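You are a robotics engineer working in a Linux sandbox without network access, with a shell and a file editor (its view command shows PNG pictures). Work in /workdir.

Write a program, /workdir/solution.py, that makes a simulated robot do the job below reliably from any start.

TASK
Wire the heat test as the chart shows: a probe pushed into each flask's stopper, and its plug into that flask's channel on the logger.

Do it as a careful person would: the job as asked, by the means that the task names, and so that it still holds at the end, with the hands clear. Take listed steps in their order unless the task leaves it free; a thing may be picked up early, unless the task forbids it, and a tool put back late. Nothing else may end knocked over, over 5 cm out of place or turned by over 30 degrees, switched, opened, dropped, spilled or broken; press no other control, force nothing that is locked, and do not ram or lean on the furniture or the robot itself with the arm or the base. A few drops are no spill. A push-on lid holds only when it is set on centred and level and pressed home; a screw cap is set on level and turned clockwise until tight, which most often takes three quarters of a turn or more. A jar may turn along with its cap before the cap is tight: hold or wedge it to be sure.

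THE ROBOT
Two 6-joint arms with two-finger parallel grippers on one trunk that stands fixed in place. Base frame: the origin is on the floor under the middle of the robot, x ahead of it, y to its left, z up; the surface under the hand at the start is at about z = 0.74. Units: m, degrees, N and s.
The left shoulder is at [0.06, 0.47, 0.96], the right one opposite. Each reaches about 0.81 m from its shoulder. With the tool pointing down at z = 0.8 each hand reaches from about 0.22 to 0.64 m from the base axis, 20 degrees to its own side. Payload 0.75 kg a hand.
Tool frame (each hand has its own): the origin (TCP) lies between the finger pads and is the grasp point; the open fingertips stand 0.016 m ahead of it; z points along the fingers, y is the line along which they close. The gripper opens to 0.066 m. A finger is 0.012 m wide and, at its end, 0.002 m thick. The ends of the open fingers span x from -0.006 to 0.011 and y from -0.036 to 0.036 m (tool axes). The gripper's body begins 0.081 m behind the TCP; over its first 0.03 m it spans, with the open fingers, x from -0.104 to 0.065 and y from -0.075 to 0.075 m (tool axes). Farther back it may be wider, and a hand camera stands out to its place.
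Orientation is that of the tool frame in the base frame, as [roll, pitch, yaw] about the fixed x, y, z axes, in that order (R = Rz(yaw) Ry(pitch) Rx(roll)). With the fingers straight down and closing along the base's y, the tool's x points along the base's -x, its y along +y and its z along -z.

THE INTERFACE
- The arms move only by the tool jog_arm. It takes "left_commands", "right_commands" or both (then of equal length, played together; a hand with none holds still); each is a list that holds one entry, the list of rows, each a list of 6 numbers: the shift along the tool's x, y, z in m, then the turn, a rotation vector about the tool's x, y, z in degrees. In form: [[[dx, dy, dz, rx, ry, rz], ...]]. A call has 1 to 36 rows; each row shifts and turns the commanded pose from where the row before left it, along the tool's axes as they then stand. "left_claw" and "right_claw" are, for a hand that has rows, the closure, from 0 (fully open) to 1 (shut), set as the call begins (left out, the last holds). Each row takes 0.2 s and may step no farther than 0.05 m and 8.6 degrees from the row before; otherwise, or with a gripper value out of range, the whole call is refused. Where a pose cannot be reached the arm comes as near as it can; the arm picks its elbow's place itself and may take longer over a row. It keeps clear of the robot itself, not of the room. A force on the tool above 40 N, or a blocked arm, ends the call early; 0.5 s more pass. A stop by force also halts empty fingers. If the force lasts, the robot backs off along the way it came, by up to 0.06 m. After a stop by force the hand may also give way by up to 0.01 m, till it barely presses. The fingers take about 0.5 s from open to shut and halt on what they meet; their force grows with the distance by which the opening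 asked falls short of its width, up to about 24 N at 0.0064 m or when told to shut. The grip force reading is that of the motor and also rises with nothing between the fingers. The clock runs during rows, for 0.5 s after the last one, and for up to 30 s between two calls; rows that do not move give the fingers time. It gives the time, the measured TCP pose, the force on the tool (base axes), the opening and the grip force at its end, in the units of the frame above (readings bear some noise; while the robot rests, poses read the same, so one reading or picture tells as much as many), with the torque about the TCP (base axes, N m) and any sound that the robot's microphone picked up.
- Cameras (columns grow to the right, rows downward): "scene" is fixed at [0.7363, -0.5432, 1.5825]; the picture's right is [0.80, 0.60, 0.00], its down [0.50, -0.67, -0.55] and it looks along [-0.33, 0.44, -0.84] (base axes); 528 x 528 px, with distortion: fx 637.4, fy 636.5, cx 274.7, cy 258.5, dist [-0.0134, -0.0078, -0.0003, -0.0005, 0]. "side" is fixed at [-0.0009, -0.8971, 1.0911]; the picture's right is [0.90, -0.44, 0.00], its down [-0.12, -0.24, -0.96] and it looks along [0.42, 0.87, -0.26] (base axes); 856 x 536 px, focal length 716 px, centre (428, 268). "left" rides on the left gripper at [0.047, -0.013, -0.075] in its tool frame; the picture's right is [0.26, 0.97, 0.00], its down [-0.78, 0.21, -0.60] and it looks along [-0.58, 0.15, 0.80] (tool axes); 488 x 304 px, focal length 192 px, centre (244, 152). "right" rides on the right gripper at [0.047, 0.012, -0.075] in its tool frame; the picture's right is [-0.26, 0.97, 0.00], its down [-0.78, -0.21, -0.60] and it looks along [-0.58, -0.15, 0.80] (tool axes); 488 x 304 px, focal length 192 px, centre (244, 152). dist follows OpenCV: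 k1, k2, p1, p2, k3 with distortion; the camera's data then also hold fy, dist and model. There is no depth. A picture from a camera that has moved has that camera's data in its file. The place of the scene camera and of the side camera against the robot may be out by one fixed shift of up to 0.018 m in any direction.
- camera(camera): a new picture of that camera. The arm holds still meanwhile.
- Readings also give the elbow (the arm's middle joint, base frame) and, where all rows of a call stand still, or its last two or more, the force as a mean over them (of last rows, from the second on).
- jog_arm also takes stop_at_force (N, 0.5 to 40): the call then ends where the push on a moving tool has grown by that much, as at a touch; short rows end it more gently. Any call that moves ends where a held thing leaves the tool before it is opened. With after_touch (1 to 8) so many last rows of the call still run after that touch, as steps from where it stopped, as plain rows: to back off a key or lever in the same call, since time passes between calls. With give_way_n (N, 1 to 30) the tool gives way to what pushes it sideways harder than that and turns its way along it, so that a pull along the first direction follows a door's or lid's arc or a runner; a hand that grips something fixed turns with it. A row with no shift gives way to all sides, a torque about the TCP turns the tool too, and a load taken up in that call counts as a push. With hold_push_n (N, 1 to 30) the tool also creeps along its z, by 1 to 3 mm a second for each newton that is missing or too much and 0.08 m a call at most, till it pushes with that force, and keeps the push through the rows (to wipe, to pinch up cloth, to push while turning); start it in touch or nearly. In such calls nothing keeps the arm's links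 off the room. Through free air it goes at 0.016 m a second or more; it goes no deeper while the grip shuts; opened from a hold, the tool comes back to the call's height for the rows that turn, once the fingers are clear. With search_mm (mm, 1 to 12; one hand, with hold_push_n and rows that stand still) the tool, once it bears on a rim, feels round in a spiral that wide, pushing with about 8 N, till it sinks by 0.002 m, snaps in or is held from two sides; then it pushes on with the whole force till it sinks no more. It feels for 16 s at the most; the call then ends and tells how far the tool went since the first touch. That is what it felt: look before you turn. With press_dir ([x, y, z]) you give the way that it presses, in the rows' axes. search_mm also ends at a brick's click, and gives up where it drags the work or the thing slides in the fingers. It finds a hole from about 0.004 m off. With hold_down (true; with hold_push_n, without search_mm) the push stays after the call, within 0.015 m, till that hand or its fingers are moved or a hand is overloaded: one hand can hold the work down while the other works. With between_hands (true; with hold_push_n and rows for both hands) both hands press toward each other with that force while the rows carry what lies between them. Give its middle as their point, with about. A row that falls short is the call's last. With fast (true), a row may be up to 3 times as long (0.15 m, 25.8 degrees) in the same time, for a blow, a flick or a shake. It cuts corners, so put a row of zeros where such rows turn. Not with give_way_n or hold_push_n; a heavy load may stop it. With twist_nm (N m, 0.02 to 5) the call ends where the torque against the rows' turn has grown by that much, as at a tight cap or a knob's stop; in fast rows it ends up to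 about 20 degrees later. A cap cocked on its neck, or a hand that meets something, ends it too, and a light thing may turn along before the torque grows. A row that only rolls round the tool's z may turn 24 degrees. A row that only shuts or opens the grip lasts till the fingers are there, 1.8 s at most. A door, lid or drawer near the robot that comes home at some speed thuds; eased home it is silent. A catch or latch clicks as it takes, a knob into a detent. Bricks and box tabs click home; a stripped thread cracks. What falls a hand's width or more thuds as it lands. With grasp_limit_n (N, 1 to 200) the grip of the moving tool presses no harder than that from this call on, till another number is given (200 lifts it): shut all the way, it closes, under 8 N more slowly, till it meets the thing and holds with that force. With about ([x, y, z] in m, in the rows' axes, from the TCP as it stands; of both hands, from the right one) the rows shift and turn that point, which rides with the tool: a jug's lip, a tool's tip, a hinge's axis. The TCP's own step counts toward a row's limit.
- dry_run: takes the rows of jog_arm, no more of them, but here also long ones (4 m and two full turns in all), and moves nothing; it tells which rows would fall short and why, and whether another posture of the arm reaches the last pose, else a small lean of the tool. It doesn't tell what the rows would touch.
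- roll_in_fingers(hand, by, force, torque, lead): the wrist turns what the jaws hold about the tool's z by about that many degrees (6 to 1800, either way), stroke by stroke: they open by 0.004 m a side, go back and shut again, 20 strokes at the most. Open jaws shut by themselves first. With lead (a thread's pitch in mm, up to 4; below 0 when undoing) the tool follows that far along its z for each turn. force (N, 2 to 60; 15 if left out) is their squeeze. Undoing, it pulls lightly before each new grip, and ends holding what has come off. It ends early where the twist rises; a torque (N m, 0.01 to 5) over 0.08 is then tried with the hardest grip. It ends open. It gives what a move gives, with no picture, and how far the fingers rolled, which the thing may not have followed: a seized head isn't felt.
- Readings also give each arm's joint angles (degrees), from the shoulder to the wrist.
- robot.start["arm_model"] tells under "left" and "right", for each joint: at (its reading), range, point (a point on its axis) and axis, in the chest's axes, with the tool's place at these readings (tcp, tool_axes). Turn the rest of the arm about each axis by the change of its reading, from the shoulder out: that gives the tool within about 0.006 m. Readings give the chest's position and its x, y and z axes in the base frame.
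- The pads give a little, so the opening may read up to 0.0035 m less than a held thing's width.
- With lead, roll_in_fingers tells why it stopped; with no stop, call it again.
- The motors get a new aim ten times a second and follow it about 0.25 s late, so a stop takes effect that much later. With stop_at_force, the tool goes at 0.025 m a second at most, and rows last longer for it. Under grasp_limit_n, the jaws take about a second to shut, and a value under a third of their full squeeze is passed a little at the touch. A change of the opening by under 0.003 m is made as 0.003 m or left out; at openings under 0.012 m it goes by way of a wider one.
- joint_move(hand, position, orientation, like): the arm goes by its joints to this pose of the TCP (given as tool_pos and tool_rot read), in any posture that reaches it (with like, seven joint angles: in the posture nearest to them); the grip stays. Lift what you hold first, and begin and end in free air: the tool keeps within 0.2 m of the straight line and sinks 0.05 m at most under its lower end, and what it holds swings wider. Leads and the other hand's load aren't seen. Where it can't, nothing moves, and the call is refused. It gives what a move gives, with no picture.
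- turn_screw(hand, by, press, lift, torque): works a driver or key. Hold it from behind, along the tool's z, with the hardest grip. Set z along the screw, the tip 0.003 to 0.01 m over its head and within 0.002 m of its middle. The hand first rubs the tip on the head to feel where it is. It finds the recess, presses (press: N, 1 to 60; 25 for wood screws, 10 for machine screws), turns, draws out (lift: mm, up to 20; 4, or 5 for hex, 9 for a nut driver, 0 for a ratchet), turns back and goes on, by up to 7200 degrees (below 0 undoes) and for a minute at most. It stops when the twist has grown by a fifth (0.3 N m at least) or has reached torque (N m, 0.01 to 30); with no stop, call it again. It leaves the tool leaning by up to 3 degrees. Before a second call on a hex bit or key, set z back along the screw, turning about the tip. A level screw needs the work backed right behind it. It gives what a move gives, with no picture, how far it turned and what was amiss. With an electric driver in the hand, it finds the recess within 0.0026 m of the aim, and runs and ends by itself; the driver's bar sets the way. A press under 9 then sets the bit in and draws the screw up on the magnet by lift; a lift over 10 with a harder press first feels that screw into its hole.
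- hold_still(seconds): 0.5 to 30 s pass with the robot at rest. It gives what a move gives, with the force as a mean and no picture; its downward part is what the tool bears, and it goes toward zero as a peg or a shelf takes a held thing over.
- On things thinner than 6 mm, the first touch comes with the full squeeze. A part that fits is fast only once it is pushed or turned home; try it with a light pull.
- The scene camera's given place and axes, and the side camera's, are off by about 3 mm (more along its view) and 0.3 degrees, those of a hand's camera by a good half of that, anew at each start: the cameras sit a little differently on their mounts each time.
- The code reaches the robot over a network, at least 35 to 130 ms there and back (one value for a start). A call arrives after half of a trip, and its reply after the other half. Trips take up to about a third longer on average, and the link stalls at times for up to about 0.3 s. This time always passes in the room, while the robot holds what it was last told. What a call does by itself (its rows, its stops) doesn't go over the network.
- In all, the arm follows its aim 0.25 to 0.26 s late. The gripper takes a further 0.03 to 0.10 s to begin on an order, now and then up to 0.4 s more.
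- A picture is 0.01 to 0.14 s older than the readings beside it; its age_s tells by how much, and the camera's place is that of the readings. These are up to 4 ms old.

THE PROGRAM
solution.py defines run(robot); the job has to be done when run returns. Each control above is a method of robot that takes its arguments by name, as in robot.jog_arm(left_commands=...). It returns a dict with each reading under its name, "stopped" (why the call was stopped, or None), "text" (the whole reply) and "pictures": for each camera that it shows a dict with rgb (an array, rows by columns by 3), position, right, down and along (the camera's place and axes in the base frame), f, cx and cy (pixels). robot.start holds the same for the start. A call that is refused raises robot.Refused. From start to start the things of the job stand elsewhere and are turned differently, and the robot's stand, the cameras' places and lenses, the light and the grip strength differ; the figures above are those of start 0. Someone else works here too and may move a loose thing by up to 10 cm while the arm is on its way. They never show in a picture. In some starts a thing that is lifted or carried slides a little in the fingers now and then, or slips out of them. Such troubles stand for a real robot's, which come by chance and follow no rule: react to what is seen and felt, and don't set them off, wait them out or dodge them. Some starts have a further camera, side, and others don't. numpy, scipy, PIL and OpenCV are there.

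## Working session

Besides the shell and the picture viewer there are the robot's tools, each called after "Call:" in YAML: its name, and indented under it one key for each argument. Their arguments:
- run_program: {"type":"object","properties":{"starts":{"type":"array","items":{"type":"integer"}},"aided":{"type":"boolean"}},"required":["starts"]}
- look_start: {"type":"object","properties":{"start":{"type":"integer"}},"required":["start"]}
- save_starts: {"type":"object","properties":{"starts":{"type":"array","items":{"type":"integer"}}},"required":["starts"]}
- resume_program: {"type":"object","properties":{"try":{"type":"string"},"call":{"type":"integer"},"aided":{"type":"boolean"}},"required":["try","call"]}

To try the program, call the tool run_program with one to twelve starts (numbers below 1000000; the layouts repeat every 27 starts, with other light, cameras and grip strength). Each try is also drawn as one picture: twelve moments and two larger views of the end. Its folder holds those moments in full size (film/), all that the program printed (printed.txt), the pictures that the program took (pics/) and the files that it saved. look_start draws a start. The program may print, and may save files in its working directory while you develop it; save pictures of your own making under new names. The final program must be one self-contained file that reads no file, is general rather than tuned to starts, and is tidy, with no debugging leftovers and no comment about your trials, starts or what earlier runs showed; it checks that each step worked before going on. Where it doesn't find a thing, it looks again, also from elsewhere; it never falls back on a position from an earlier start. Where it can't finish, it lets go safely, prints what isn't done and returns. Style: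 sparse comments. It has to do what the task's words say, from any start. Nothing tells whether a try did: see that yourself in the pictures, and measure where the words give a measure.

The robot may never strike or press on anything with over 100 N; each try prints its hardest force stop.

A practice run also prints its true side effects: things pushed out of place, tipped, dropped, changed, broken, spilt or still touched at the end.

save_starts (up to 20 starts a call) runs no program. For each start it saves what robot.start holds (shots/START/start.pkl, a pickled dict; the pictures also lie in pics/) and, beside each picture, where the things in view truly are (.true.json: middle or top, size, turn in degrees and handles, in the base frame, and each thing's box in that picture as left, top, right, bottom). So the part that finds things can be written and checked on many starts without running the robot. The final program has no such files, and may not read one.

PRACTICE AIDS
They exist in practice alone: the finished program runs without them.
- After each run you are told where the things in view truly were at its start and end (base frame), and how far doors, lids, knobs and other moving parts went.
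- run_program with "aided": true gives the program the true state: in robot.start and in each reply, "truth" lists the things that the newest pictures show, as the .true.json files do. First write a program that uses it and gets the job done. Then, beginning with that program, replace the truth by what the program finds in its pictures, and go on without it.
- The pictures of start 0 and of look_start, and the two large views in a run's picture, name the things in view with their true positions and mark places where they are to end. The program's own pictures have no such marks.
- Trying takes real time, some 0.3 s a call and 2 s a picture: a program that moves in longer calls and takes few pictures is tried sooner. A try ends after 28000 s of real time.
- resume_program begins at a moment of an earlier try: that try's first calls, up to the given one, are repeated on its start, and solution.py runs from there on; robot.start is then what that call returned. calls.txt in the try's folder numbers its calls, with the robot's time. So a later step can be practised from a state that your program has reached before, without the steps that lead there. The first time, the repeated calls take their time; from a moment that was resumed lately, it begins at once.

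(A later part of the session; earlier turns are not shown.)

```bash
cd /workdir && cat src/e_room.py src/f_grasp.py
```

```text
def box_points(low, high, step=0.014):
    """Points on the faces of a box."""
    axes = [np.linspace(a, b, max(2, int((b - a) / step) + 2)) for a, b in zip(low, high)]
    points = np.stack(np.meshgrid(*axes), -1).reshape(-1, 3)
    return points[((points == low) | (points == high)).any(1)]


BODY = np.vstack([box_points((-0.032, -0.076, -0.111), (0.037, 0.076, -0.080), 0.02),
                  box_points((-0.106, -0.022, -0.138), (-0.050, 0.022, -0.094), 0.025),
                  box_points((0.036, -0.026, -0.090), (0.064, 0.026, -0.062), 0.03),
                  box_points((-0.040, -0.040, -0.235), (0.040, 0.040, -0.120), 0.05)])


def finger_points(width):
    return np.array([(0.002 + x * (0.006 + min(0.36 * d, 0.022)), y * (width / 2 + thick), 0.016 - d)
                     for d in (0, 0.005, 0.012, 0.022, 0.035, 0.05, 0.065, 0.08) for x in (-1, 0, 1) for y in (-1, 1)
                     for thick in (0, 0.002 + min(0.5 * d, 0.036))])


def post_distance(points, top, radius):
    return np.maximum(length(points[..., :2] - top[:2]) - radius, points[..., 2] - top[2])


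def rod_distance(points, a, b, radius):
    t = np.clip((points - a) @ (b - a) / ((b - a) @ (b - a)), 0, 1)
    return length(points - a - t[..., None] * (b - a)) - radius


def parked(arm):
    return pose([0.30, 0.42 * arm.sign, 1.08], aimed(0, 0))


class Room:
    """What the hands have to keep clear of."""
    DECK_FRONT, DECK_TOP = 0.18, 0.835

    def __init__(self, arms):
        self.arms = arms
        self.table = 0.74
        self.holes = []
        self.sockets = self.marks = self.chart = None
        self.standing = []
        self.clutter = np.zeros((0, 3))
        self.views = {}

    def other(self, arm):
        return self.arms[arm is self.arms[0]]

    def logger_frame(self):
        """At the middle of the sockets; x leads away from the robot."""
        left = unit((self.sockets[0] - self.sockets[-1]) * [1, 1, 0])
        return pose(self.sockets.mean(0), np.c_[np.cross(left, Z), left, Z])

    def opening(self, kind, index):
        return (self.sockets if kind is PLUG else self.holes)[index]

    def socket_seen(self, shots, spot):
        """Where close, slanting pictures show a socket that was at a spot."""
        rises = np.outer([0, -0.003, 0.003], Z)
        found = [match_logger(shots, shifted(self.logger_frame(), rise), self.marks, 0.2, 10) for rise in rises]
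        best = np.argmax([score for score, _ in found])
        score, motion = found[best]
        if score < 0.28 or length(apply(motion, spot) - spot) > SOCKET_PITCH / 2:
            raise Trouble('the logger has moved')
        return apply(motion, spot) + rises[best]

    def logger_distance(self, points):
        return (abs(apply(inverse(self.logger_frame()), points) - LOGGER_MIDDLE + LOGGER_HEIGHT * Z) - LOGGER_HALF).max(-1)

    def distance(self, points):
        """From points to the nearest thing that stands on the table or belongs to the robot's stand."""
        gaps = [np.maximum(points[..., 0] - self.DECK_FRONT, points[..., 2] - self.DECK_TOP)]
        gaps += [post_distance(points, arm.kin.shoulder + 0.04 * Z, 0.085) for arm in self.arms]
        for hole in self.holes:
            gaps += [post_distance(points, hole, STOPPER_RADIUS),
                     post_distance(points, hole - 0.016 * Z, FLASK_RADIUS + 0.003)]
        gaps += [post_distance(points, self.opening(kind, index) + (kind.body + BOOT) * Z, RADIUS) for kind, index in self.standing]
        if self.sockets is not None:
            gaps.append(self.logger_distance(points))
        if self.chart is not None:
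            foot, normal = self.chart
            gaps.append(np.maximum((points - foot) @ normal, points[..., 2] - foot[2] - 0.28))
        return np.min(gaps, 0)

    def in_sight(self, origin, points):
        """Whether nothing known stands between a camera and these points."""
        lines = points[..., None, :] + np.linspace(0.08, 0.85, 14)[:, None] * (origin - points)[..., None, :]
        return (self.distance(lines) > 0.004).all(-1)

    def clearance(self, arm, q, width, load=None, alone=False):
        """The least gap around the arm, its hand and its load for each row of joint angles."""
        elbow, wrist, tool = arm.kin.joints(q + arm.calibration[:6])
        fingers = finger_points(width) if load is None else np.vstack([finger_points(width), load])
        body = apply(tool, BODY)
        points = np.concatenate([body, apply(tool, fingers)], 1)
        forearm = np.linspace(elbow, wrist, 6, axis=1)
        gaps = [self.distance(points).min(1), self.distance(forearm).min(1) - 0.04,
                body[..., 2].min(1) - self.table, points[..., 2].min(1) - self.table + 0.008]
        if not alone:
            other = self.other(arm)
            elbow, wrist, tool = other.kin.joints(other.q)
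            both = np.concatenate([body[:, ::3], forearm], 1)
            gaps += [rod_distance(both, elbow, wrist, 0.08).min(1), rod_distance(both, wrist, tool[:3, 3], 0.11).min(1)]
        return np.min(gaps, 0)

    def passable(self, arm, stops, load, alone):
        """Whether a path through these joint angles stays clear, with more margin away from its ends."""
        q = np.vstack([np.linspace(a, b, 2 + int(abs(b - a).max() / (2.5 * DEG))) for a, b in zip(stops, stops[1:])])
        gap = self.clearance(arm, q, arm.width, load, alone)
        gone = np.r_[0, np.cumsum(length(np.diff(arm.kin.tool(q)[:, :3, 3], axis=0)))]
        ends = np.minimum(gap[0] + 0.25 * np.maximum(gone - 0.1, 0), gap[-1] + 0.25 * np.maximum(gone[-1] - gone - 0.1, 0))
        return (gap > np.minimum(0.022, 0.75 * ends - 0.002)).all()

    def route(self, arm, T, load=None, tether=None, alone=False):
        """Joint angles that lead over or around what is in the way, or None; tether is a place to stay near."""
        goal = arm.solve(T)

        def detours(T):
            found = [(0, [])]
            for up in (0.04, 0.09, 0.15, 0.22, 0.3):
                for inward in (0, 0.4, 0.8):
                    p = T[:3, 3] + up * Z + inward * ([0.33, 0.3 * arm.sign, 0] - T[:3, 3] * [1, 1, 0])
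                    if tether is not None:
                        slack = max(0.47, length(T[:3, 3] - tether) - 0.3 * up)
                        p = tether + unit(p - tether) * min(length(p - tether), slack)
                    q = arm.solve(pose(p, T[:3, :3]))
                    if arm.kin.room(q) > 2 * DEG and p[2] < 1.16:
                        found.append((length(p - T[:3, 3]), [q]))
            return found

        if arm.kin.room(goal) > 0:
            routes = [(a + b, out + back + [goal]) for a, out in detours(arm.tool()) for b, back in detours(T)]
            for _, stops in sorted(routes, key=lambda route: route[0]):
                if self.passable(arm, [arm.q] + stops, load, alone):
                    return stops

    def travel(self, arm, T, load=None, tether=None):
        """Carry the hand to a pose, if need be after moving the other hand aside or going back the way it came."""
        other, stops = self.other(arm), self.route(arm, T, load, tether)
        if not stops and not other.holds():
            self.follow(other, self.route(other, parked(other)) or [], 0.035)
            stops = self.route(arm, T, load, tether)
        while not stops and arm.trail and self.clearance(arm, arm.q[None], arm.width, load) < 0.03:
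            arm.move(arm.trail.pop(), 0.02)
            stops = self.route(arm, T, load, tether)
        if not stops:
            raise Trouble(f'no free way for the {arm.side} hand')
        self.follow(arm, stops, 0.035 if load is None else 0.022)

    def follow(self, arm, stops, step):
        arm.trail = [arm.q]
        for q in stops:
            arm.move(q, step)
            arm.trail.append(q)

    def rise(self, arm):
        """Lift low fingers straight up, out of any loop of lead that they have dipped into."""
        height = arm.tool()[2, 3] - self.table
        for goal in (0.15, 0.11, 0.06):
            q = arm.solve(backed_off(arm.tool(), goal - height))
            if height < goal - 0.02 and arm.kin.room(q) > 0 and (goal < 0.1 or self.passable(arm, [arm.q, q], None, False)):
                return arm.move(q, 0.015)

    def park(self, arm):
        self.travel(arm, parked(arm))

    def viewpoint(self, arm, points, used):
        """The hand pose, away from the used ones, that shows most of these points on the table; and which it shows."""
        if arm not in self.views:
            x, y, z, yaw, tilt = (v.ravel() for v in np.meshgrid(
                np.arange(0.26, 0.62, 0.07), np.arange(-0.05, 0.56, 0.075), (0.22, 0.28, 0.34),
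                np.radians([-90, -45, 0, 45, 90]), np.radians([-35, -15, 10])))
            T = pose(np.c_[x, arm.sign * y, self.table + z], aimed(yaw, tilt))
            T = T[arm.kin.room(arm.solve(T)) > 10 * DEG]
            self.views[arm] = T[self.clearance(arm, arm.solve(T), arm.OPENING, alone=True) > 0.05]
        T = self.views[arm]
        cameras = T @ arm.eye()
        sights = cameras[:, None, :3, 3] - points
        shows = (length(sights) < 0.43) & (unit(sights)[..., 2] > 0.7)
        for corner in 0.036 * heading(np.arange(4) * np.pi / 2):
            local = apply(inverse(cameras), points + corner)
            shows &= arm.lens.free(arm.lens.centre + arm.lens.f * local[..., :2] / np.maximum(local[..., 2:], 1e-3))
        view, point = np.nonzero(shows)
        shows[view, point] = self.in_sight(cameras[view, :3, 3], points[point])
        worth = (shows * (1 + 0.1 / length(sights))).sum(1) - 0.2 * abs(arm.solve(T) - arm.q).max(1)
        best = np.argsort(-worth)[:200]
        worth[best] += 100 * (self.clearance(arm, arm.solve(T[best]), arm.OPENING, alone=not self.other(arm).holds()) > 0.03)
        for earlier in used:
            worth[length(cameras[:, :3, 3] - earlier) < 0.07] = -np.inf
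        return T[worth.argmax()], shows[worth.argmax()]

    def look_at(self, arm, points, used):
        """A picture of some of these points from a new side, or None; and the points that it does not show."""
        T, shown = self.viewpoint(arm, points, used)
        if not shown.any():
            return None, points[:0]
        if arm.width < arm.OPENING - 0.005:
            arm.jaws(arm.OPENING)
        self.travel(arm, T)
        shot = arm.shoot()
        used.append(shot.origin)
        return shot, points[~shown]

    def follow_logger(self, arm):
        """Bring the logger's place up to date."""
        shots, used = [], []
        for spread in (1, 1, 2, 2, 3, 3):
            points = level_sheet(LOGGER_MIDDLE, spread * LOGGER_HALF[:2], 0.03).reshape(-1, 3)
            shot, _ = self.look_at(arm, apply(self.logger_frame(), points), used)
            if not shot:
                continue
            shots.append(shot)
            score, motion = match_logger(shots, self.logger_frame(), self.marks, *((0.4, 120) if spread > 1 else (0.26, 40)))
            if score > 0.38:
                moved = apply(motion, self.sockets)
                if length(moved - self.sockets).max() > 0.005:
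                    self.sockets = moved
                return
        raise Trouble('the logger was not found')


Grasp = namedtuple('Grasp', 'tilt bank skew depth')
Hold = namedtuple('Hold', 'front axis')
Held = namedtuple('Held', 'number grasp hold')
GAPE, NARROW = 0.027, 0.019
FINGERTIPS = 0.016 * Z
SETBACK = 0.014
WORKING_TILTS = 43, 46, 40
MM = 4  # samples in a millimetre of a strip


def grasp_pose(kind, centre, axis, grasp):
    """The tool pose for a grasp, with the camera on the side of the tip; also where the part then lies in the hand."""
    tilt, bank, skew, depth = (np.asarray(v, float) for v in grasp)
    R = aimed(np.arctan2(axis[..., 1], axis[..., 0]) + np.pi + skew, -tilt, bank)
    along = np.stack([np.cos(tilt), 0 * tilt, np.sin(tilt)], -1)
    share = ramp(tilt, 0, 25 * DEG)[..., None]
    pinch = FINGERTIPS + (0.002 - 0.006 * share) * X - depth[..., None] * np.cross(along, Y)
    setback = kind.body / 2 + share * (SETBACK - kind.body / 2)
    T = pose(centre + axis * (kind.body / 2 - setback) - (R @ pinch[..., None])[..., 0], R)
    return T, Hold(pinch + setback * along, along)


def peering(arm, T, height):
    """A pose above a grasp from which the camera sees the part between the fingers."""
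    return backed_off(T, height) @ pose(-0.1 * arm.sign * height * Y)


def part_points(kind, front, axis):
    return front + np.linspace(-kind.body - BOOT, kind.pin, 9)[:, None] * axis


def grasp_depth(bank, gape):
    """How far past a part's axis the fingertips get before the lower one meets the table."""
    return np.minimum((RADIUS - (gape / 2 - 0.0025) * np.sin(abs(bank))) / np.cos(bank), 0.0055)


def grasp_choices(working):
    """Grasps with the tilts that suit an insertion or, if none are given, any that will do to shift a part; best first."""
    tilts, banks, skews = (working, (0, 8, 15, 21), (0, 6)) if working else (
        (-20, 0, 20, 35), (0, 10, 20, 28, 35), (0, 12, 24))
    rows = np.array([(t, b * i, s * j) for t in tilts for b in banks for s in skews
                     for i in (1, -1)[:1 + (b > 0)] for j in (1, -1)[:1 + (s > 0)]], float)
    cost = abs(rows - [tilts[0] if working else 15, 0, 0]) @ [1.5 if working else 0.3, 1.2, 1]
    tilt, bank, skew = np.radians(rows[np.argsort(cost)]).T
    return Grasp(tilt, bank, skew, grasp_depth(bank, GAPE)), np.sort(cost)


def plan_grasp(room, arm, kind, part, others, working, failed):
    """The cheapest grasp that is in reach and free of collision, with its cost; None if there is none."""
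    grasps, cost = grasp_choices(working)
    for grasp in failed:
        cost = cost + 20 * np.exp(-(length(np.transpose(grasps[:3]) - grasp[:3]) / (12 * DEG)) ** 2)
    T, _ = grasp_pose(kind, part.centre, part.axis, grasps)
    q, above = arm.solve(T), arm.solve(peering(arm, T, 0.05))
    slack = np.minimum(arm.kin.room(q), arm.kin.room(above))
    ok = np.flatnonzero(slack > 4 * DEG)
    if not len(ok):
        return None
    gap = np.minimum(*(room.clearance(arm, joints[ok], GAPE, alone=True) for joints in (q, above)))
    cost = cost[ok] + 2000 * np.maximum(0.012 - gap, 0) + np.maximum(12 - slack[ok] / DEG, 0)
    hand = apply(T[ok], np.vstack([finger_points(GAPE), BODY]))
    for other in others:
        near = rod_distance(hand, other.centre - 0.018 * other.axis, other.centre + 0.018 * other.axis, RADIUS).min(1)
        cost += 4000 * np.maximum(0.002 - near, 0)
    cost[gap < 0.0045] = np.inf
    best = cost.argmin()
    return (Grasp(*(v[ok[best]] for v in grasps)), cost[best]) if np.isfinite(cost[best]) else None


def lead_distance(points, part):
    """From points to the first stretch of a part's lead."""
    return rod_distance(points, part.centre - 0.03 * part.axis, part.centre - 0.2 * part.axis, 0)


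def plan_place(loose, number, grasp, tether):
    """Where to lay a held part, near its old place, so that it is easy to take and leaves little slack to a tether."""
    room, arm, kind, part, others = loose.room, loose.arm, loose.kind, loose.parts[number], loose.others(number)
    x, y, angle = (v.ravel() for v in np.meshgrid(
        np.arange(0.24, 0.5, 0.02), np.arange(0.08, 0.51, 0.02), np.radians(np.arange(15, 121, 15))))
    centre, axis = np.c_[x, arm.sign * y, np.full(len(x), room.table + RADIUS)], heading(arm.sign * angle)
    spine = centre[:, None] + np.linspace(-0.04, kind.body / 2 + kind.pin, 6)[:, None] * axis[:, None]
    cost = length(centre - part.centre) + 0.02 * length(axis - part.axis) + 0.08 * length(axis - arm.sign * Y)
    cost += 10 * np.maximum(0.02 - room.distance(spine).min(1), 0)
    things = np.vstack([room.clutter] + [part_points(kind, p.centre + p.axis * kind.body / 2, p.axis) for p in others])
    if len(things):
        cost += 10 * np.maximum(0.035 - KDTree(things).query(spine)[0].min(1), 0)
    for other in others:
        cost += 5 * np.maximum(0.025 - lead_distance(centre, other), 0)
    leads = find_leads(loose.shots, room.table)
    leads = leads[rod_distance(leads, part.centre + 0.03 * part.axis, part.centre - 0.08 * part.axis, 0.015) > 0]
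    if len(leads):
        cost += 5 * np.maximum(0.02 - KDTree(leads).query(spine[:, 1:4])[0].min(1), 0)
    for place in loose.laid[number]:
        cost += 0.15 * np.exp(-(length(centre - place) / 0.05) ** 2)
    if tether is not None:
        slack = SPAN - length(centre - tether)
        cost += 20 * np.maximum(-slack, 0) + 1.3 * np.maximum(slack - 0.03, 0)
    # The springy lead may swing the part round once it is let go.
    working = Grasp(*(v[0] for v in grasp_choices(loose.tilts)[0]))
    for way, swing, refusal in ((grasp, 0, np.inf), (working, 0, np.inf), (working, -25, 0.12), (working, 25, 0.12)):
        T = grasp_pose(kind, centre, axis @ turn(Z, swing * DEG), way)[0]
        slack = np.minimum(*(arm.kin.room(arm.solve(backed_off(T, up))) for up in (0, 0.05)))
        ok = (slack > 4 * DEG) & np.isfinite(cost)
        if ok.any():
            gap = room.clearance(arm, arm.solve(backed_off(T[ok], 0.015 if way is grasp else 0.003)), GAPE, alone=True)
            cost[ok] += np.minimum(refusal, np.maximum(12 * DEG - slack[ok], 0) + 40 * np.maximum(0.014 - gap, 0))
        cost[~ok] += refusal
    return Part(centre[cost.argmin()], axis[cost.argmin()], part.score) if np.isfinite(cost.min()) else part


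def plan_hold_out(room, arm, grasp, anchor):
    """A hand pose that holds a probe up with its lead drawn out from an anchor."""
    away, up, swing = (v.ravel() for v in np.radians(np.meshgrid(np.arange(95, 131, 5), np.arange(6, 31, 4), np.arange(-45, 46, 15))))
    centre = anchor + SPAN * (heading(away) * np.cos(up)[:, None] + np.sin(up)[:, None] * Z)
    T, hold = grasp_pose(PROBE, centre, heading(away + swing), grasp)
    cost = 2 * abs(away - 105 * DEG) + abs(up - 20 * DEG) + 0.3 * abs(swing)
    ok = np.flatnonzero(arm.kin.room(arm.solve(T)) > 8 * DEG)
    if len(ok):
        ok = ok[room.clearance(arm, arm.solve(T[ok]), arm.width, part_points(PROBE, *hold), alone=True) > 0.03]
    if not len(ok):
        raise Trouble('no free place to hold a probe')
    debug('hold out', centre[ok[cost[ok].argmin()]].round(2), round(cost[ok].min(), 2))
    return T[ok[cost[ok].argmin()]]


def window(profile, first, last):
    """Means over a window that runs from first to last samples ahead, along the first axis."""
    return np.roll(ndimage.uniform_filter1d(profile, last - first + 1, 0), -((first + last + 1) // 2), 0)


def part_strip(shots, kind, hold):
    """Points of the tool frame along and across a part, and how each picture shows them."""
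    strip = sheet(hold.front - (kind.body + 0.04) * hold.axis - 0.012 * Y, hold.axis, Y,
                  (kind.body + kind.pin + 0.07, 0.0241), 0.001 / MM)
    rgb = np.stack([shot.sample(apply(shot.tool, strip)) for shot in shots], 2)
    tone = ndimage.gaussian_filter(np.sqrt(rgb), (1, 1, 0, 0))
    return strip, rgb, tone, np.median(length(window(tone, 1, MM) - window(tone, -MM, -1)), -1)


def rear_rim(kind, rgb, tone, step):
    """Row and lane of a strip at which the black boot meets the body."""
    light = ndimage.uniform_filter1d(np.median(tone.max(-1), -1), 2 * MM, 1)
    cable = ndimage.maximum_filter1d(np.median(orange(rgb), -1), 3 * MM, 1)
    rim = np.minimum(window(light, MM, 5 * MM), window(light, 1, MM)) - np.maximum(
        window(light, -MM, -1), window(light, -9 * MM, -MM))
    rim = rim * (0.3 + window(cable, -17 * MM, -14 * MM))
    rim = ndimage.uniform_filter1d(rim, 5 * MM, 1)[22 * MM:58 * MM, 8 * MM:16 * MM]
    if rim.max() < 1:
        raise Trouble(f'the {kind.name} is not seen between the fingers')
    row, lane = np.add(np.unravel_index(rim.argmax(), rim.shape), (22 * MM, 8 * MM))
    return row - MM + step[row - MM:row + MM, lane - MM:lane + MM + 1].mean(1).argmax(), lane


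def rear_shift(shots, kind, hold):
    """How far a part's rear end lies behind where the hold puts it."""
    return 0.04 - rear_rim(kind, *part_strip(shots, kind, hold)[1:])[0] / MM / 1000


def along_pin(shots, kind, hold):
    """The hold, shifted and swung sideways to where the pictures show the pin."""
    strip, _, tone, _ = part_strip(shots, kind, hold)
    ridge = np.minimum(*(length(tone - np.roll(tone, k * 3 * MM, 1)) for k in (-1, 1)))
    ridge = ndimage.uniform_filter1d(np.minimum(ridge, 3).mean(-1), 2 * MM, 1)
    offset, slope, ahead = np.meshgrid(np.linspace(-2, 2, 17), np.linspace(-0.2, 0.2, 41), np.linspace(0.25, 0.85, 40) * kind.pin * 1000)
    lanes = 12 + offset + slope * (ahead + SETBACK * 1000)
    score = ndimage.map_coordinates(ridge, [(kind.body * 1000 + 40 + ahead) * MM, lanes * MM], order=1).mean(-1)
    best = (score - 0.1 * offset[..., 0] ** 2 - 10 * slope[..., 0] ** 2).argmax()
    offset, slope = offset[..., 0].flat[best] / 1000, slope[..., 0].flat[best]
    debug('pin', round(offset * 1e3, 1), round(slope / DEG, 1), round(score.flat[best], 2))
    return Hold(hold.front + (offset + slope * SETBACK) * Y, unit(hold.axis + slope * Y))


def landmarks(shots, kind, hold):
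    """Points of the tool frame in line with a held part's rear rim, front rim and tip; and how plain the tip was."""
    strip, rgb, tone, step = part_strip(shots, kind, hold)
    row, lane = rear_rim(kind, rgb, tone, step)
    first = row + round((kind.body * 1000 - 2) * MM)
    shoulders = step[first:first + 9 * MM][:, lane + np.r_[-4 * MM:-3 * MM + 1, 3 * MM:4 * MM + 1]]
    front = first + shoulders.mean(1).argmax()
    shaft, ahead = window(tone, -4 * MM, -MM), window(tone, 2, 2 * MM)
    sides = [np.roll(shaft, k * 3 * MM, 1) for k in (-1, 1)]
    end = np.min([length(shaft - other) for other in sides + [ahead]], 0) + length(window(tone, -MM, -1) - window(tone, 1, MM))
    end = np.median(end - np.mean([length(side - ahead) for side in sides], 0), -1)
    end = ndimage.gaussian_filter(end, (0.5, 2)) * np.exp(-(np.linspace(-12, 12, end.shape[1]) / 3) ** 2)
    first = front + round(kind.pin * 600 * MM)
    end = end[first:first + round(kind.pin * 700 * MM)]
    tip = tuple(np.add(np.unravel_index(end.argmax(), end.shape), (first, 0)))
    debug('marks', np.round(np.array([(row, lane), (front, lane), tip]) / MM - [kind.body * 1000 + 40, 12], 2).tolist(), round(end.max(), 1))
    return np.array([strip[row, lane], strip[front, lane], strip[tip]]), end.max()


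def measure_hold(shots, kind, hold):
    """Where the held part lies in the hand, starting from where it was thought to be; and whether its tip was seen."""
    eye, hold = shots[0].arm.eye()[:3, 3], along_pin(shots, kind, hold)
    marks, plainness = landmarks(shots, kind, hold)
    ways = np.array([hold.axis, Y, np.cross(Y, hold.axis)])

    def moved(x):
        axis = rotation(x[3] * Y) @ unit(hold.axis + x[4] * Y)
        return Hold(hold.front + x[:3] @ ways + SETBACK * (axis - hold.axis), axis)

    def misses(x, doubt):
        front, axis = moved(x)
        up = np.cross(Y, axis)
        points = np.array([front - (kind.body + 0.0003) * axis + 0.0072 * up, front + 0.0061 * up,
                           front + (kind.pin - 0.0003) * axis])
        off = np.cross(unit(points - eye), unit(marks - eye)) / [[0.02, 0.003, 0.02], [0.02, 0.005, 0.02], [doubt] * 3]
        return np.r_[off.ravel(), x / [0.004, 0.001, 0.0012, 4 * DEG, 2 * DEG]]

    with_tip, without = (least_squares(misses, np.zeros(5), x_scale=[0.001] * 3 + [0.02] * 2, args=[doubt])
                         for doubt in (0.002, 1))
    tip_seen = plainness > 3.3 and with_tip.cost - without.cost < min(plainness - 2, 6)
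    debug('hold', (with_tip.x[:3] * 1e3).round(1), (with_tip.x[3:] / DEG).round(1), round(with_tip.cost, 1), round(without.cost, 1), tip_seen)
    return moved((with_tip if tip_seen else without).x), tip_seen


def stands_proud(shot, kind, spot):
    """How much higher than home a part stands in the opening at a spot."""
    into_hand = inverse(shot.tool)
    return rear_shift([shot], kind, Hold(apply(into_hand, spot), into_hand[:3, :3] @ -Z))
```

```bash
cd /workdir && cat src/g_fit.py src/h_loose.py
```

```text
def upright(yaw, hold):
    """The hand's orientation that points a held part straight down."""
    R = aimed(yaw, np.arctan2(hold.axis[0], hold.axis[2]))
    return rotation(np.cross(R @ hold.axis, -Z)) @ R


def approaches(arm, kind, spot, hold):
    """Yaws from which a held part might go into an opening, the degrees of joint travel each leaves, and its joint angles."""
    yaws = np.radians(np.arange(-60, 61, 5))
    R = np.array([upright(yaw, hold) for yaw in yaws])
    high, low = (arm.solve(placed(hold.front, spot + up * Z, R)) for up in (kind.pin + 0.02, 0.008))
    return yaws, np.minimum(arm.kin.room(high), arm.kin.room(low)) / DEG, low


def working_tilts(arm, kind, spot):
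    """The tilts of grasp, best first, with which a part reaches an opening at ease."""
    slack = {tilt: approaches(arm, kind, spot, grasp_pose(kind, Z, X, Grasp(tilt * DEG, 0, 0, 0.005))[1])[1].max()
             for tilt in WORKING_TILTS + (38,)}
    return [tilt for tilt in slack if slack[tilt] > min(17, max(slack.values()) - 3)][:3]


def lead_over(room, arm, stopper):
    """A point, in a stopper's frame, of a lead that hangs in the probe's way; None unless three views agree on one."""
    disc = level_sheet(np.zeros(3), 0.012, 0.0015).reshape(-1, 3)
    column = disc[length(disc) < 0.0106] + np.arange(0.002, 0.045, 0.0015)[:, None, None] * Z
    points = np.vstack([column + t * (Z - 0.8 * X) for t in (0, 0.01, 0.02)]).reshape(-1, 3)
    arm.jaws(arm.OPENING)
    for side, up, tilt in ((1, 0.05, 45), (-1, 0.05, 45), (0, 0.085, 38)):
        room.travel(arm, stopper @ placed(FINGERTIPS, np.array([-0.085, 0.035 * side, up]), aimed(-side * 15 * DEG, tilt * DEG)))
        shot, places = arm.shoot(), apply(stopper, points)
        points = points[shot.sees(places) & (orange(shot.sample(places)) > 0.7)]
        debug('over', len(points), shot.sees(places).mean().round(2))
        if len(points) < 10:
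            return None
    return points[points[:, 2] >= np.median(points[:, 2])].mean(0)


def clear_stopper(room, arm, hole):
    """Move any lead that hangs over a stopper round its front, to the side that is away from the logger."""
    x, y, _ = hole - arm.kin.shoulder
    stopper, back = pose(hole, turn(Z, 0.5 * np.arctan2(y, x))), np.array([-0.04, 0, 0.03])
    for _ in range(3):
        lead = lead_over(room, arm, stopper)
        if lead is None:
            return
        debug('lead over hole', (lead * 1e3).round())
        grip, aside = (placed(FINGERTIPS - 0.01 * Z, np.r_[place, max(lead[2], 0.016)], aimed(0, 50 * DEG))
                       for place in (lead[:2], (-0.028, 0.029)))
        arm.jaws(0.04)
        room.travel(arm, stopper @ shifted(grip, back))
        arm.glide(stopper @ grip)
        arm.jaws(0)
        debug('width', arm.width)
        if arm.width < 0.006:
            arm.glide(stopper @ aside)
        arm.jaws(GAPE if arm.width < 0.006 else 0.045)
        arm.glide(shifted(arm.tool(), stopper[:3, :3] @ back))


class Fitting:
    """Puts the part that an arm holds into the opening at a spot."""

    def __init__(self, room, arm, kind, spot, hold, tip_seen):
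        self.room, self.arm, self.kind, self.spot = room, arm, kind, spot
        self.sag, self.tip_seen, self.rear = arm.sag(), tip_seen, 0
        yaws, slack, low = approaches(arm, kind, spot, hold)
        ok = np.flatnonzero(slack > 2)
        if not len(ok):
            raise Trouble(f'the opening for a {kind.name} is out of reach')
        gap = room.clearance(arm, low[ok], GAPE, alone=True)
        self.yaw = yaws[ok[(np.minimum(slack[ok], 25) - 0.2 * abs(yaws[ok] / DEG) + 3000 * np.minimum(gap, 0.008)).argmax()]]
        self.ahead, self.aside = heading(self.yaw), heading(self.yaw + arm.sign * np.pi / 2)
        self.take(hold)
        debug('yaw', round(self.yaw / DEG), 'slack', slack[yaws == self.yaw].round(), 'gap', gap[yaws[ok] == self.yaw])

    def take(self, hold):
        self.hold, self.tip, self.R = hold, hold.front + self.kind.pin * hold.axis, upright(self.yaw, hold)
        if not 0.007 < (hold.front - FINGERTIPS + 0.004 * X) @ hold.axis < self.kind.body - 0.006:
            raise Trouble(f'a {self.kind.name} has slid in the fingers')

    def where(self):
        return apply(self.arm.tool(), self.tip)

    def local(self, v):
        return (np.array([self.ahead, self.aside, Z]) @ v * 1e3).round(1)

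    def at(self, place):
        return placed(self.tip, place, self.R)

    def hovering(self):
        """A pose well above the opening."""
        T = self.at(self.spot + np.outer([0.13, 0.1, 0.07], Z) - 0.04 * self.ahead)
        return T[(self.arm.kin.room(self.arm.solve(T)) > 3 * DEG).argmax()]

    def swing_in(self, tether):
        """Come to the opening from the side of the lead's other end, so that the lead trails clear of the pin."""
        load = part_points(self.kind, *self.hold)
        for before in (0.1, 0.07):
            T = self.at(self.spot + 0.05 * Z - before * self.ahead - 0.07 * self.aside)
            stops = self.room.route(self.arm, T, load, tether)
            if stops:
                return self.room.follow(self.arm, stops, 0.022)

    def line_up(self, tether, short):
        """Hold the tip before plain ground beside the opening and measure both; None if one is in doubt."""
        shots = []
        sight = self.R @ unit(self.tip - self.arm.eye()[:3, 3])
        aside = np.sign(self.kind.beside) * (self.kind.opening[0] * 1.7 + 0.006) * self.aside
        for side, back in ((1, 0.05), (-0.9, 0.04), (1, 0.03)):
            T = self.at(self.spot + side * aside - back * sight - short * self.kind.pin * self.ahead)
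            if not shots:
                self.room.travel(self.arm, T, part_points(self.kind, *self.hold), tether)
            self.arm.glide(T)
            shots.append(self.arm.shoot())
        if not self.arm.holds():
            raise Trouble(f'a {self.kind.name} has slipped out')
        hold, tip_seen = measure_hold(shots, self.kind, self.hold)
        moved = length(hold.front + self.kind.pin * hold.axis - self.tip)
        debug('tip moved', round(moved * 1e3, 1), tip_seen, self.tip_seen)
        if tip_seen or moved > 0.003 or not self.tip_seen:
            self.take(hold)
            self.tip_seen = tip_seen
        self.rear = rear_shift(shots, self.kind, self.hold)
        near = self.spot
        if self.kind is PLUG:
            near = self.room.socket_seen(shots, self.spot)
            if length(near - self.spot) > 0.01:
                shift = (near - self.spot) * [1, 1, 0]
                self.room.sockets, self.spot = self.room.sockets + shift, self.spot + shift
                return None
        seen = [(shot, find_spot(shot, near, self.kind.opening, 0.009, 3)) for shot in shots]
        debug('spots', [None if s is None else ((s - self.spot) * 1e3).round(1).tolist()[:2] for _, s in seen])
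        seen = [(shot.origin, unit(spot - shot.origin)) for shot, spot in seen if spot is not None]
        if len(seen) >= 2 and self.tip_seen and moved < 0.006:
            return np.median([origin + ray * (ray @ (self.spot - origin)) for origin, ray in seen], 0)

    def press(self, axis, force, by):
        """Step down while bearing on the tip with a force; returns how far it sank."""
        arm, start = self.arm, self.where()
        T = self.at(np.r_[(start + axis)[:2] / 2, start[2] - by])
        arm.move(arm.solve(T), 0.006, self.sag + arm.sag_under(self.tip, force))
        return (start - self.where())[2]

    def tap(self, place, floor):
        """Let the tip down on a place; True if it goes on to the floor instead of bearing."""
        self.arm.glide(self.at(place + 0.008 * Z))
        self.arm.settle(self.at(place + 0.005 * Z), self.tip, 0.0015, 2)
        self.sag, pressed = self.arm.sag(), 0
        while pressed < (0.005 if self.arm.force[2] > 5 else 0.01) and self.where()[2] > floor:
            if self.arm.losing_grip():
                self.lift_off()
                raise Trouble(f'a {self.kind.name} is slipping')
            height = self.where()[2] - 0.0018
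            self.arm.glide(self.at(np.r_[place[:2], height]), 0.004)
            pressed = max(0, pressed + min(self.where()[2] - height, 0.002))
        debug('tap', self.local(self.where() - place), self.arm.force)
        return self.where()[2] <= floor

    def lift_off(self):
        self.arm.relax(self.sag)
        self.arm.glide(self.at(self.where() + 0.005 * Z))

    def find_mouth(self, spot):
        """Touch down beside the opening, and see from there where the tip has to go; None if the part has shifted."""
        if self.tap(spot + self.kind.beside * self.aside - 0.06 * self.kind.pin * self.ahead, spot[2] - 0.008):
            self.lift_off()
            return None
        level, shot = self.where()[2], self.arm.shoot()
        self.lift_off()
        sight = unit(spot - shot.origin)
        mouth = find_spot(shot, spot + sight * (level - spot[2]) / sight[2], self.kind.opening, 0.005, 3)
        shift = rear_shift([shot], self.kind, self.hold) - self.rear
        debug('mouth', None if mouth is None else self.local(mouth - spot), 'shift', round(shift * 1e3, 1))
        return mouth if abs(shift) < 0.0015 and level < spot[2] + 0.005 else None

    def feel_for(self, mouth, doubt):
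        """Tap where the opening is likeliest, ruling out each place that bears; True once the tip is in."""
        spring = (0.0007 + 0.022 * self.kind.pin) * unit((self.arm.kin.shoulder - mouth) * [1, 1, 0])
        points, floor = level_sheet(mouth, 0.007, 0.00025), mouth[2] - self.kind.play
        chance = np.exp(-(length(points - mouth - np.mean([spring] + self.arm.offsets, 0)) / doubt) ** 2)
        for _ in range(6):
            place = points.reshape(-1, 3)[ndimage.gaussian_filter(chance, 3).argmax()]
            self.tap(place, floor)
            for force in (5, 6, 7, 8):
                if floor < self.where()[2] < mouth[2] - 0.3 * self.kind.play and length((self.where() - place)[:2]) < 0.003:
                    self.press(self.where(), -force * Z, self.kind.play / 2)
                    debug('  chamfer', self.local(self.where() - mouth))
            debug('  aim', self.local(place - mouth), 'at', self.local(self.where() - mouth))
            if length((self.where() - place)[:2]) > 0.0045:  # the part has turned in the fingers
                self.lift_off()
                return False
            if self.where()[2] <= floor:
                self.spot = place
                self.arm.offsets.append(((place + self.where()) / 2 - mouth) * [1, 1, 0])
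                return True
            chance *= 1 - 0.85 * np.exp(-(length((points - (place + self.where()) / 2)[..., :2]) / 0.0011) ** 4)
            self.lift_off()
        return False

    def enter(self, tether):
        """Get the tip into the opening, whose place is then known."""
        for short, doubt in zip((0.12, 0.12, 0.02, 0.22, 0.12), (0.0019, 0.0028, 0.0022, 0.0036, 0.0028)):
            spot = self.line_up(tether, short)
            mouth = None if spot is None else self.find_mouth(spot)
            if mouth is not None and self.feel_for(mouth, doubt):
                return
        raise Trouble(f'a {self.kind.name} did not find its opening')

    def push(self):
        """Push straight down, rocking the part when it sticks; True if it snapped home."""
        force, sunk, snapped = 3, 0.002, False
        for step in range(70):
            rock = 0.4 * max(force - 7, 0) * heading(self.yaw + np.pi + 2.4 * step)
            sunk = self.press(self.spot, rock - force * Z, np.clip(1.5 * sunk, 0.001, 0.005))
            force = max(0, force + 3 - 1200 * sunk)
            short = self.where()[2] - self.spot[2] + self.kind.pin
            debug('  push', self.local(self.where() - self.spot), self.arm.force, round(force), (rotation_vector(self.arm.tool()[:3, :3] @ self.R.T) / DEG).round(1), self.arm.snapped)
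            if length((self.where() - self.spot)[:2]) > 0.008:
                self.lift_off()
                raise Trouble(f'a {self.kind.name} went past its opening')
            if snapped or short < -0.005 or force > (17 if short < 0.001 else 27) or length(self.arm.force) > 32:
                break
            snapped = self.arm.snapped
        return snapped or self.arm.snapped

    def let_go(self):
        """Open the fingers and draw them back from around the standing part."""
        self.arm.relax(self.sag)
        self.arm.jaws(GAPE)
        self.arm.glide(shifted(self.arm.tool(), 0.004 * Z - 0.03 * self.ahead))
        self.arm.glide(shifted(self.arm.tool(), 0.01 * Z - 0.04 * self.ahead), 0.02)

    def seat(self):
        """Push the part home and let go; take a new grip and push again while it stands proud."""
        snapped, before = False, np.inf
        for _ in range(4):
            snapped |= self.push()
            self.let_go()
            self.arm.jaws(self.arm.OPENING)
            try:
                proud = stands_proud(self.arm.shoot(), self.kind, self.spot)
            except Trouble:
                if snapped:
                    return True
                raise
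            debug('seat', snapped, round(proud * 1e3, 1))
            if proud < 0.0015 + 0.0006 * snapped or (snapped and before - 0.001 < proud < 0.004):
                return True
            before = proud
            T = self.at(self.spot + (proud - self.kind.pin) * Z)
            self.arm.jaws(GAPE)
            self.arm.glide(shifted(T, 0.002 * Z - 0.025 * self.ahead))
            self.arm.glide(T)
            self.arm.settle(T, self.hold.front, 0.001)
            self.sag = self.arm.sag()
            self.arm.jaws(0)
        self.let_go()
        return False


class Loose:
    """The parts of one kind that are not yet in place, each under a number that stays with it, and their arm."""

    def __init__(self, room, kind, arm):
        self.room, self.kind, self.arm = room, kind, arm
        self.parts, self.seen, self.shots = {}, set(), []
        self.failed, self.laid = defaultdict(list), defaultdict(list)
        self.missed = np.zeros(3)
        self.held, self.tilts = None, WORKING_TILTS

    def prepare(self, index):
        self.tilts = working_tilts(self.arm, self.kind, self.room.opening(self.kind, index))
        debug('tilts', self.kind.name, self.tilts)

    def note(self, shots, count):
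        """Number the parts that these pictures show, and keep numbers for those still to be found."""
        centre = np.array([0.38, 0.32 * self.arm.sign, self.room.table + RADIUS])
        parts = distinct([part for shot in shots if shot.arm is self.arm for part in self.find(shot, centre, (0.22, 0.32))])
        self.parts = dict(enumerate((parts + [Part(centre, self.arm.sign * Y, 0)] * count)[:count]))

    def others(self, number):
        return [part for n, part in self.parts.items() if n != number]

    def plan(self, number, working):
        return plan_grasp(self.room, self.arm, self.kind, self.parts[number], self.others(number),
                          self.tilts if working else (), self.failed[number])

    def awkward(self, number):
        return all(not plan or plan[1] > 50 for plan in (self.plan(number, False), self.plan(number, True)))

    def find(self, shot, centre, half):
        parts = find_parts(shot, self.kind, np.r_[centre[:2], self.room.table + RADIUS], half)
        return [part for part in parts if part.score > 0.25 and self.room.in_sight(shot.origin, part.centre)]

    def look(self, points, used, found):
        """Take one more picture of some of these points; returns those that it could not show."""
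        shot, rest = self.room.look_at(self.arm, points, used)
        if shot:
            self.shots.append(shot)
            found[:] = distinct(found + self.find(shot, shot.origin, 0.28))
        return rest

    def match(self, found):
        """Give the found parts their numbers, so that as few as possible have moved."""
        if not found:
            return {}
        numbers = list(self.parts)
        cost = [[np.sqrt(length(old.centre - new.centre) + 0.02 * length(old.axis - new.axis) + 0.002) - 0.01 * new.score
                 for new in found] for old in self.parts.values()]
        return {numbers[i]: found[j] for i, j in zip(*linear_sum_assignment(cost))}

    def scan(self, wanted):
        """Bring the places up to date, searching ever wider until the wanted parts are seen; returns the numbers seen."""
        found, used, self.shots = [], [], []
        points = np.array([part.centre for part in self.parts.values()])
        while len(points) and len(found) < len(self.parts):
            points = self.look(points, used, found)
        moved = [(self.parts[n].centre, part.centre) for n, part in self.match(found).items()]
        moved = [old for old, new in moved if length(new - old) > 0.05]
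        if moved:
            self.look(np.array(moved), used, found)
        for reach, looks in ((0.0, 2), (0.12, 4), (0.35, 8), (1.0, 12)):
            missing = [number for number in self.parts if number not in self.match(found)]
            if not missing or (reach > 0.12 and not set(missing) & set(wanted)):
                break
            centres = np.array([self.parts[number].centre for number in missing])
            grid = sheet([0.2, -0.62, centres[0, 2]], X, Y, (0.56, 1.25), 0.05).reshape(-1, 3)
            points = np.vstack([centres, grid[(length(grid[:, None] - centres).min(1) < reach) & (self.room.distance(grid) > 0)]])
            for _ in range(looks):
                if len(points) and len(found) < len(self.parts):
                    points = self.look(points, used, found)
        seen = self.match(found)
        debug('scan', self.kind.name, len(used), 'looks;', {n: ((seen[n].centre - p.centre)[:2] * 1e3).round().tolist() if n in seen else None for n, p in self.parts.items()}, len(found))
        self.parts.update(seen)
        self.seen = set(seen)
        return self.seen

    def pinch(self, number, grasp):
        """Come down on a part, looking again on the way, shut the fingers on it and lift it a little."""
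        arm, kind = self.arm, self.kind

        def above(height):
            part = self.parts[number]
            return peering(arm, grasp_pose(kind, part.centre, part.axis, grasp)[0], height)

        def look_again():
            old = self.parts[number]
            near = [part for part in self.find(arm.shoot(), old.centre, 0.012) if part.axis @ old.axis > 0.95]
            debug('refind', near and (((near[0].centre - old.centre) * 1e3).round(1), round(np.cross(old.axis, near[0].axis)[2] / DEG, 1), round(near[0].score, 1)))
            if near:
                self.parts[number] = near[0]
            elif length(old.centre - self.missed) > 0.006:
                self.missed = old.centre
                raise Trouble(f'a {kind.name} is not where it was')

        debug('== grasp', kind.name, number, self.parts[number].centre[:2], self.parts[number].axis[:2].round(2), (np.array(grasp[:3]) / DEG).round())
        hold = grasp_pose(kind, Z, X, grasp)[1]
        self.failed[number].append(grasp)
        arm.jaws(GAPE)
        self.room.travel(arm, above(0.05))
        look_again()
        arm.glide(above(0.022))
        look_again()
        arm.glide(above(0.006))
        arm.land(above(0), hold.front)
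        if abs(grasp.bank) > 10 * DEG:
            grasp = grasp._replace(depth=grasp_depth(grasp.bank, NARROW))
            hold = grasp_pose(kind, Z, X, grasp)[1]
            arm.jaws(NARROW)
            arm.glide(above(0), 0.004)
            arm.land(above(0), hold.front)
        debug('down', ((apply(arm.tool(), hold.front) - apply(above(0), hold.front)) * 1e3).round(1), arm.force)
        arm.jaws(0)
        debug('width', arm.width)
        if not arm.holds():
            raise Trouble(f'the fingers did not close on a {kind.name} alone')
        self.held = Held(number, grasp, hold)
        arm.glide(backed_off(arm.tool(), 0.02))
        self.check_grip()
        self.failed[number].clear()

    def check_grip(self):
        if not self.arm.holds():
            self.held = None
            raise Trouble(f'a {self.kind.name} has slipped out')

    def check_lead(self):
        self.check_grip()
        if length(self.arm.force[:2]) > 20:
            raise Trouble('a lead has caught on something')

    def where(self):
        """The middle of the held part."""
        front, axis = self.held.hold
        return apply(self.arm.tool(), front - self.kind.body / 2 * axis)

    def carry(self, T, tether=None):
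        self.room.travel(self.arm, T, part_points(self.kind, *self.held.hold), tether)
        self.check_lead()

    def outward(self, centre):
        """The hand pose that holds the part at a place, with its tip to the hand's own side."""
        T = grasp_pose(self.kind, np.array(centre), heading(self.arm.sign * np.radians([90, 75, 60, 45])), self.held.grasp)[0]
        return T[(self.arm.kin.room(self.arm.solve(T)) > 8 * DEG).argmax()]

    def way(self, T, tether):
        """Joint angles, some centimetres apart, that carry the held part to a pose if the other hand makes room."""
        arm, steps = self.arm, [self.arm.q]
        stops = self.room.route(arm, T, part_points(self.kind, *self.held.hold), tether, alone=True)
        if not stops:
            raise Trouble(f'no free way for a {self.kind.name}')
        for q in stops:
            far = length(arm.tool(q)[:3, 3] - arm.tool(steps[-1])[:3, 3])
            steps += list(np.linspace(steps[-1], q, 2 + int(far / 0.06))[1:])
        return steps[1:]

    def release(self):
        self.held = None
        self.arm.jaws(max(GAPE, self.arm.width + 0.005))
        self.room.rise(self.arm)

    def lay_down(self, tether=None):
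        """Put the held part on a free place where it is easy to take."""
        self.check_grip()
        number, grasp, hold = self.held
        part = plan_place(self, number, grasp, tether)
        self.laid[number].append(part.centre)
        debug('lay', self.kind.name, number, part.centre[:2], part.axis[:2].round(2), tether is None or round(length(part.centre - tether), 2))
        T = grasp_pose(self.kind, part.centre, part.axis, grasp)[0]
        self.carry(backed_off(T, 0.035), tether)
        self.parts[number] = part
        self.arm.glide(backed_off(T, 0.012))
        self.arm.land(shifted(T, 0.001 * Z), hold.front)
        self.release()

    def pick_up(self, number):
        """Pick a part up in a way that suits its insertion, unless another is much easier."""
        fine, rough = self.plan(number, True), self.plan(number, False)
        debug('plans', fine and round(fine[1]), rough and round(rough[1]))
        if not fine and not rough:
            raise Trouble(f'a {self.kind.name} lies where it cannot be gripped')
        self.pinch(number, (rough if not fine or (rough and fine[1] > rough[1] + 25) else fine)[0])

    def take(self, number, tether=None, working=True):
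        """Get a part into the hand; one that is held poorly, or unfit for its insertion, is laid down and taken anew."""
        if not self.held:
            self.pick_up(number)
        if self.arm.losing_grip() or (working and round(self.held.grasp.tilt / DEG) not in self.tilts):
            self.lay_down(tether)
            self.locate(number)
            fine = self.plan(number, True)
            if not fine:
                raise Trouble(f'a {self.kind.name} lies awkwardly')
            self.pinch(number, fine[0])

    def locate(self, number):
        if number not in self.scan([number]):
            raise Trouble(f'a {self.kind.name} was not found')

    def fitting(self, index):
        """Raise the held part, and see how it lies in the hand."""
        self.arm.glide(shifted(self.arm.tool(), max(self.room.table + 0.06 - self.where()[2], 0) * Z), 0.015)
        for inward in (0, 0.06, 0.06):
            if inward:
                self.carry(shifted(self.arm.tool(), -inward * unit(self.arm.sign * Y + (self.where()[0] - 0.33) / 0.1 * X)))
            self.check_grip()
            hold, tip_seen = measure_hold([self.arm.shoot()], self.kind, self.held.hold)
            if tip_seen or self.kind is PLUG:
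                break
        return Fitting(self.room, self.arm, self.kind, self.room.opening(self.kind, index), hold, tip_seen)

    def insert(self, fitting, index, tether):
        """Put the held part into an opening; True if it went home."""
        fitting.enter(tether)
        home = fitting.seat()
        self.room.standing.append((self.kind, index))
        del self.parts[self.held.number]
        self.held = None
        return home
```

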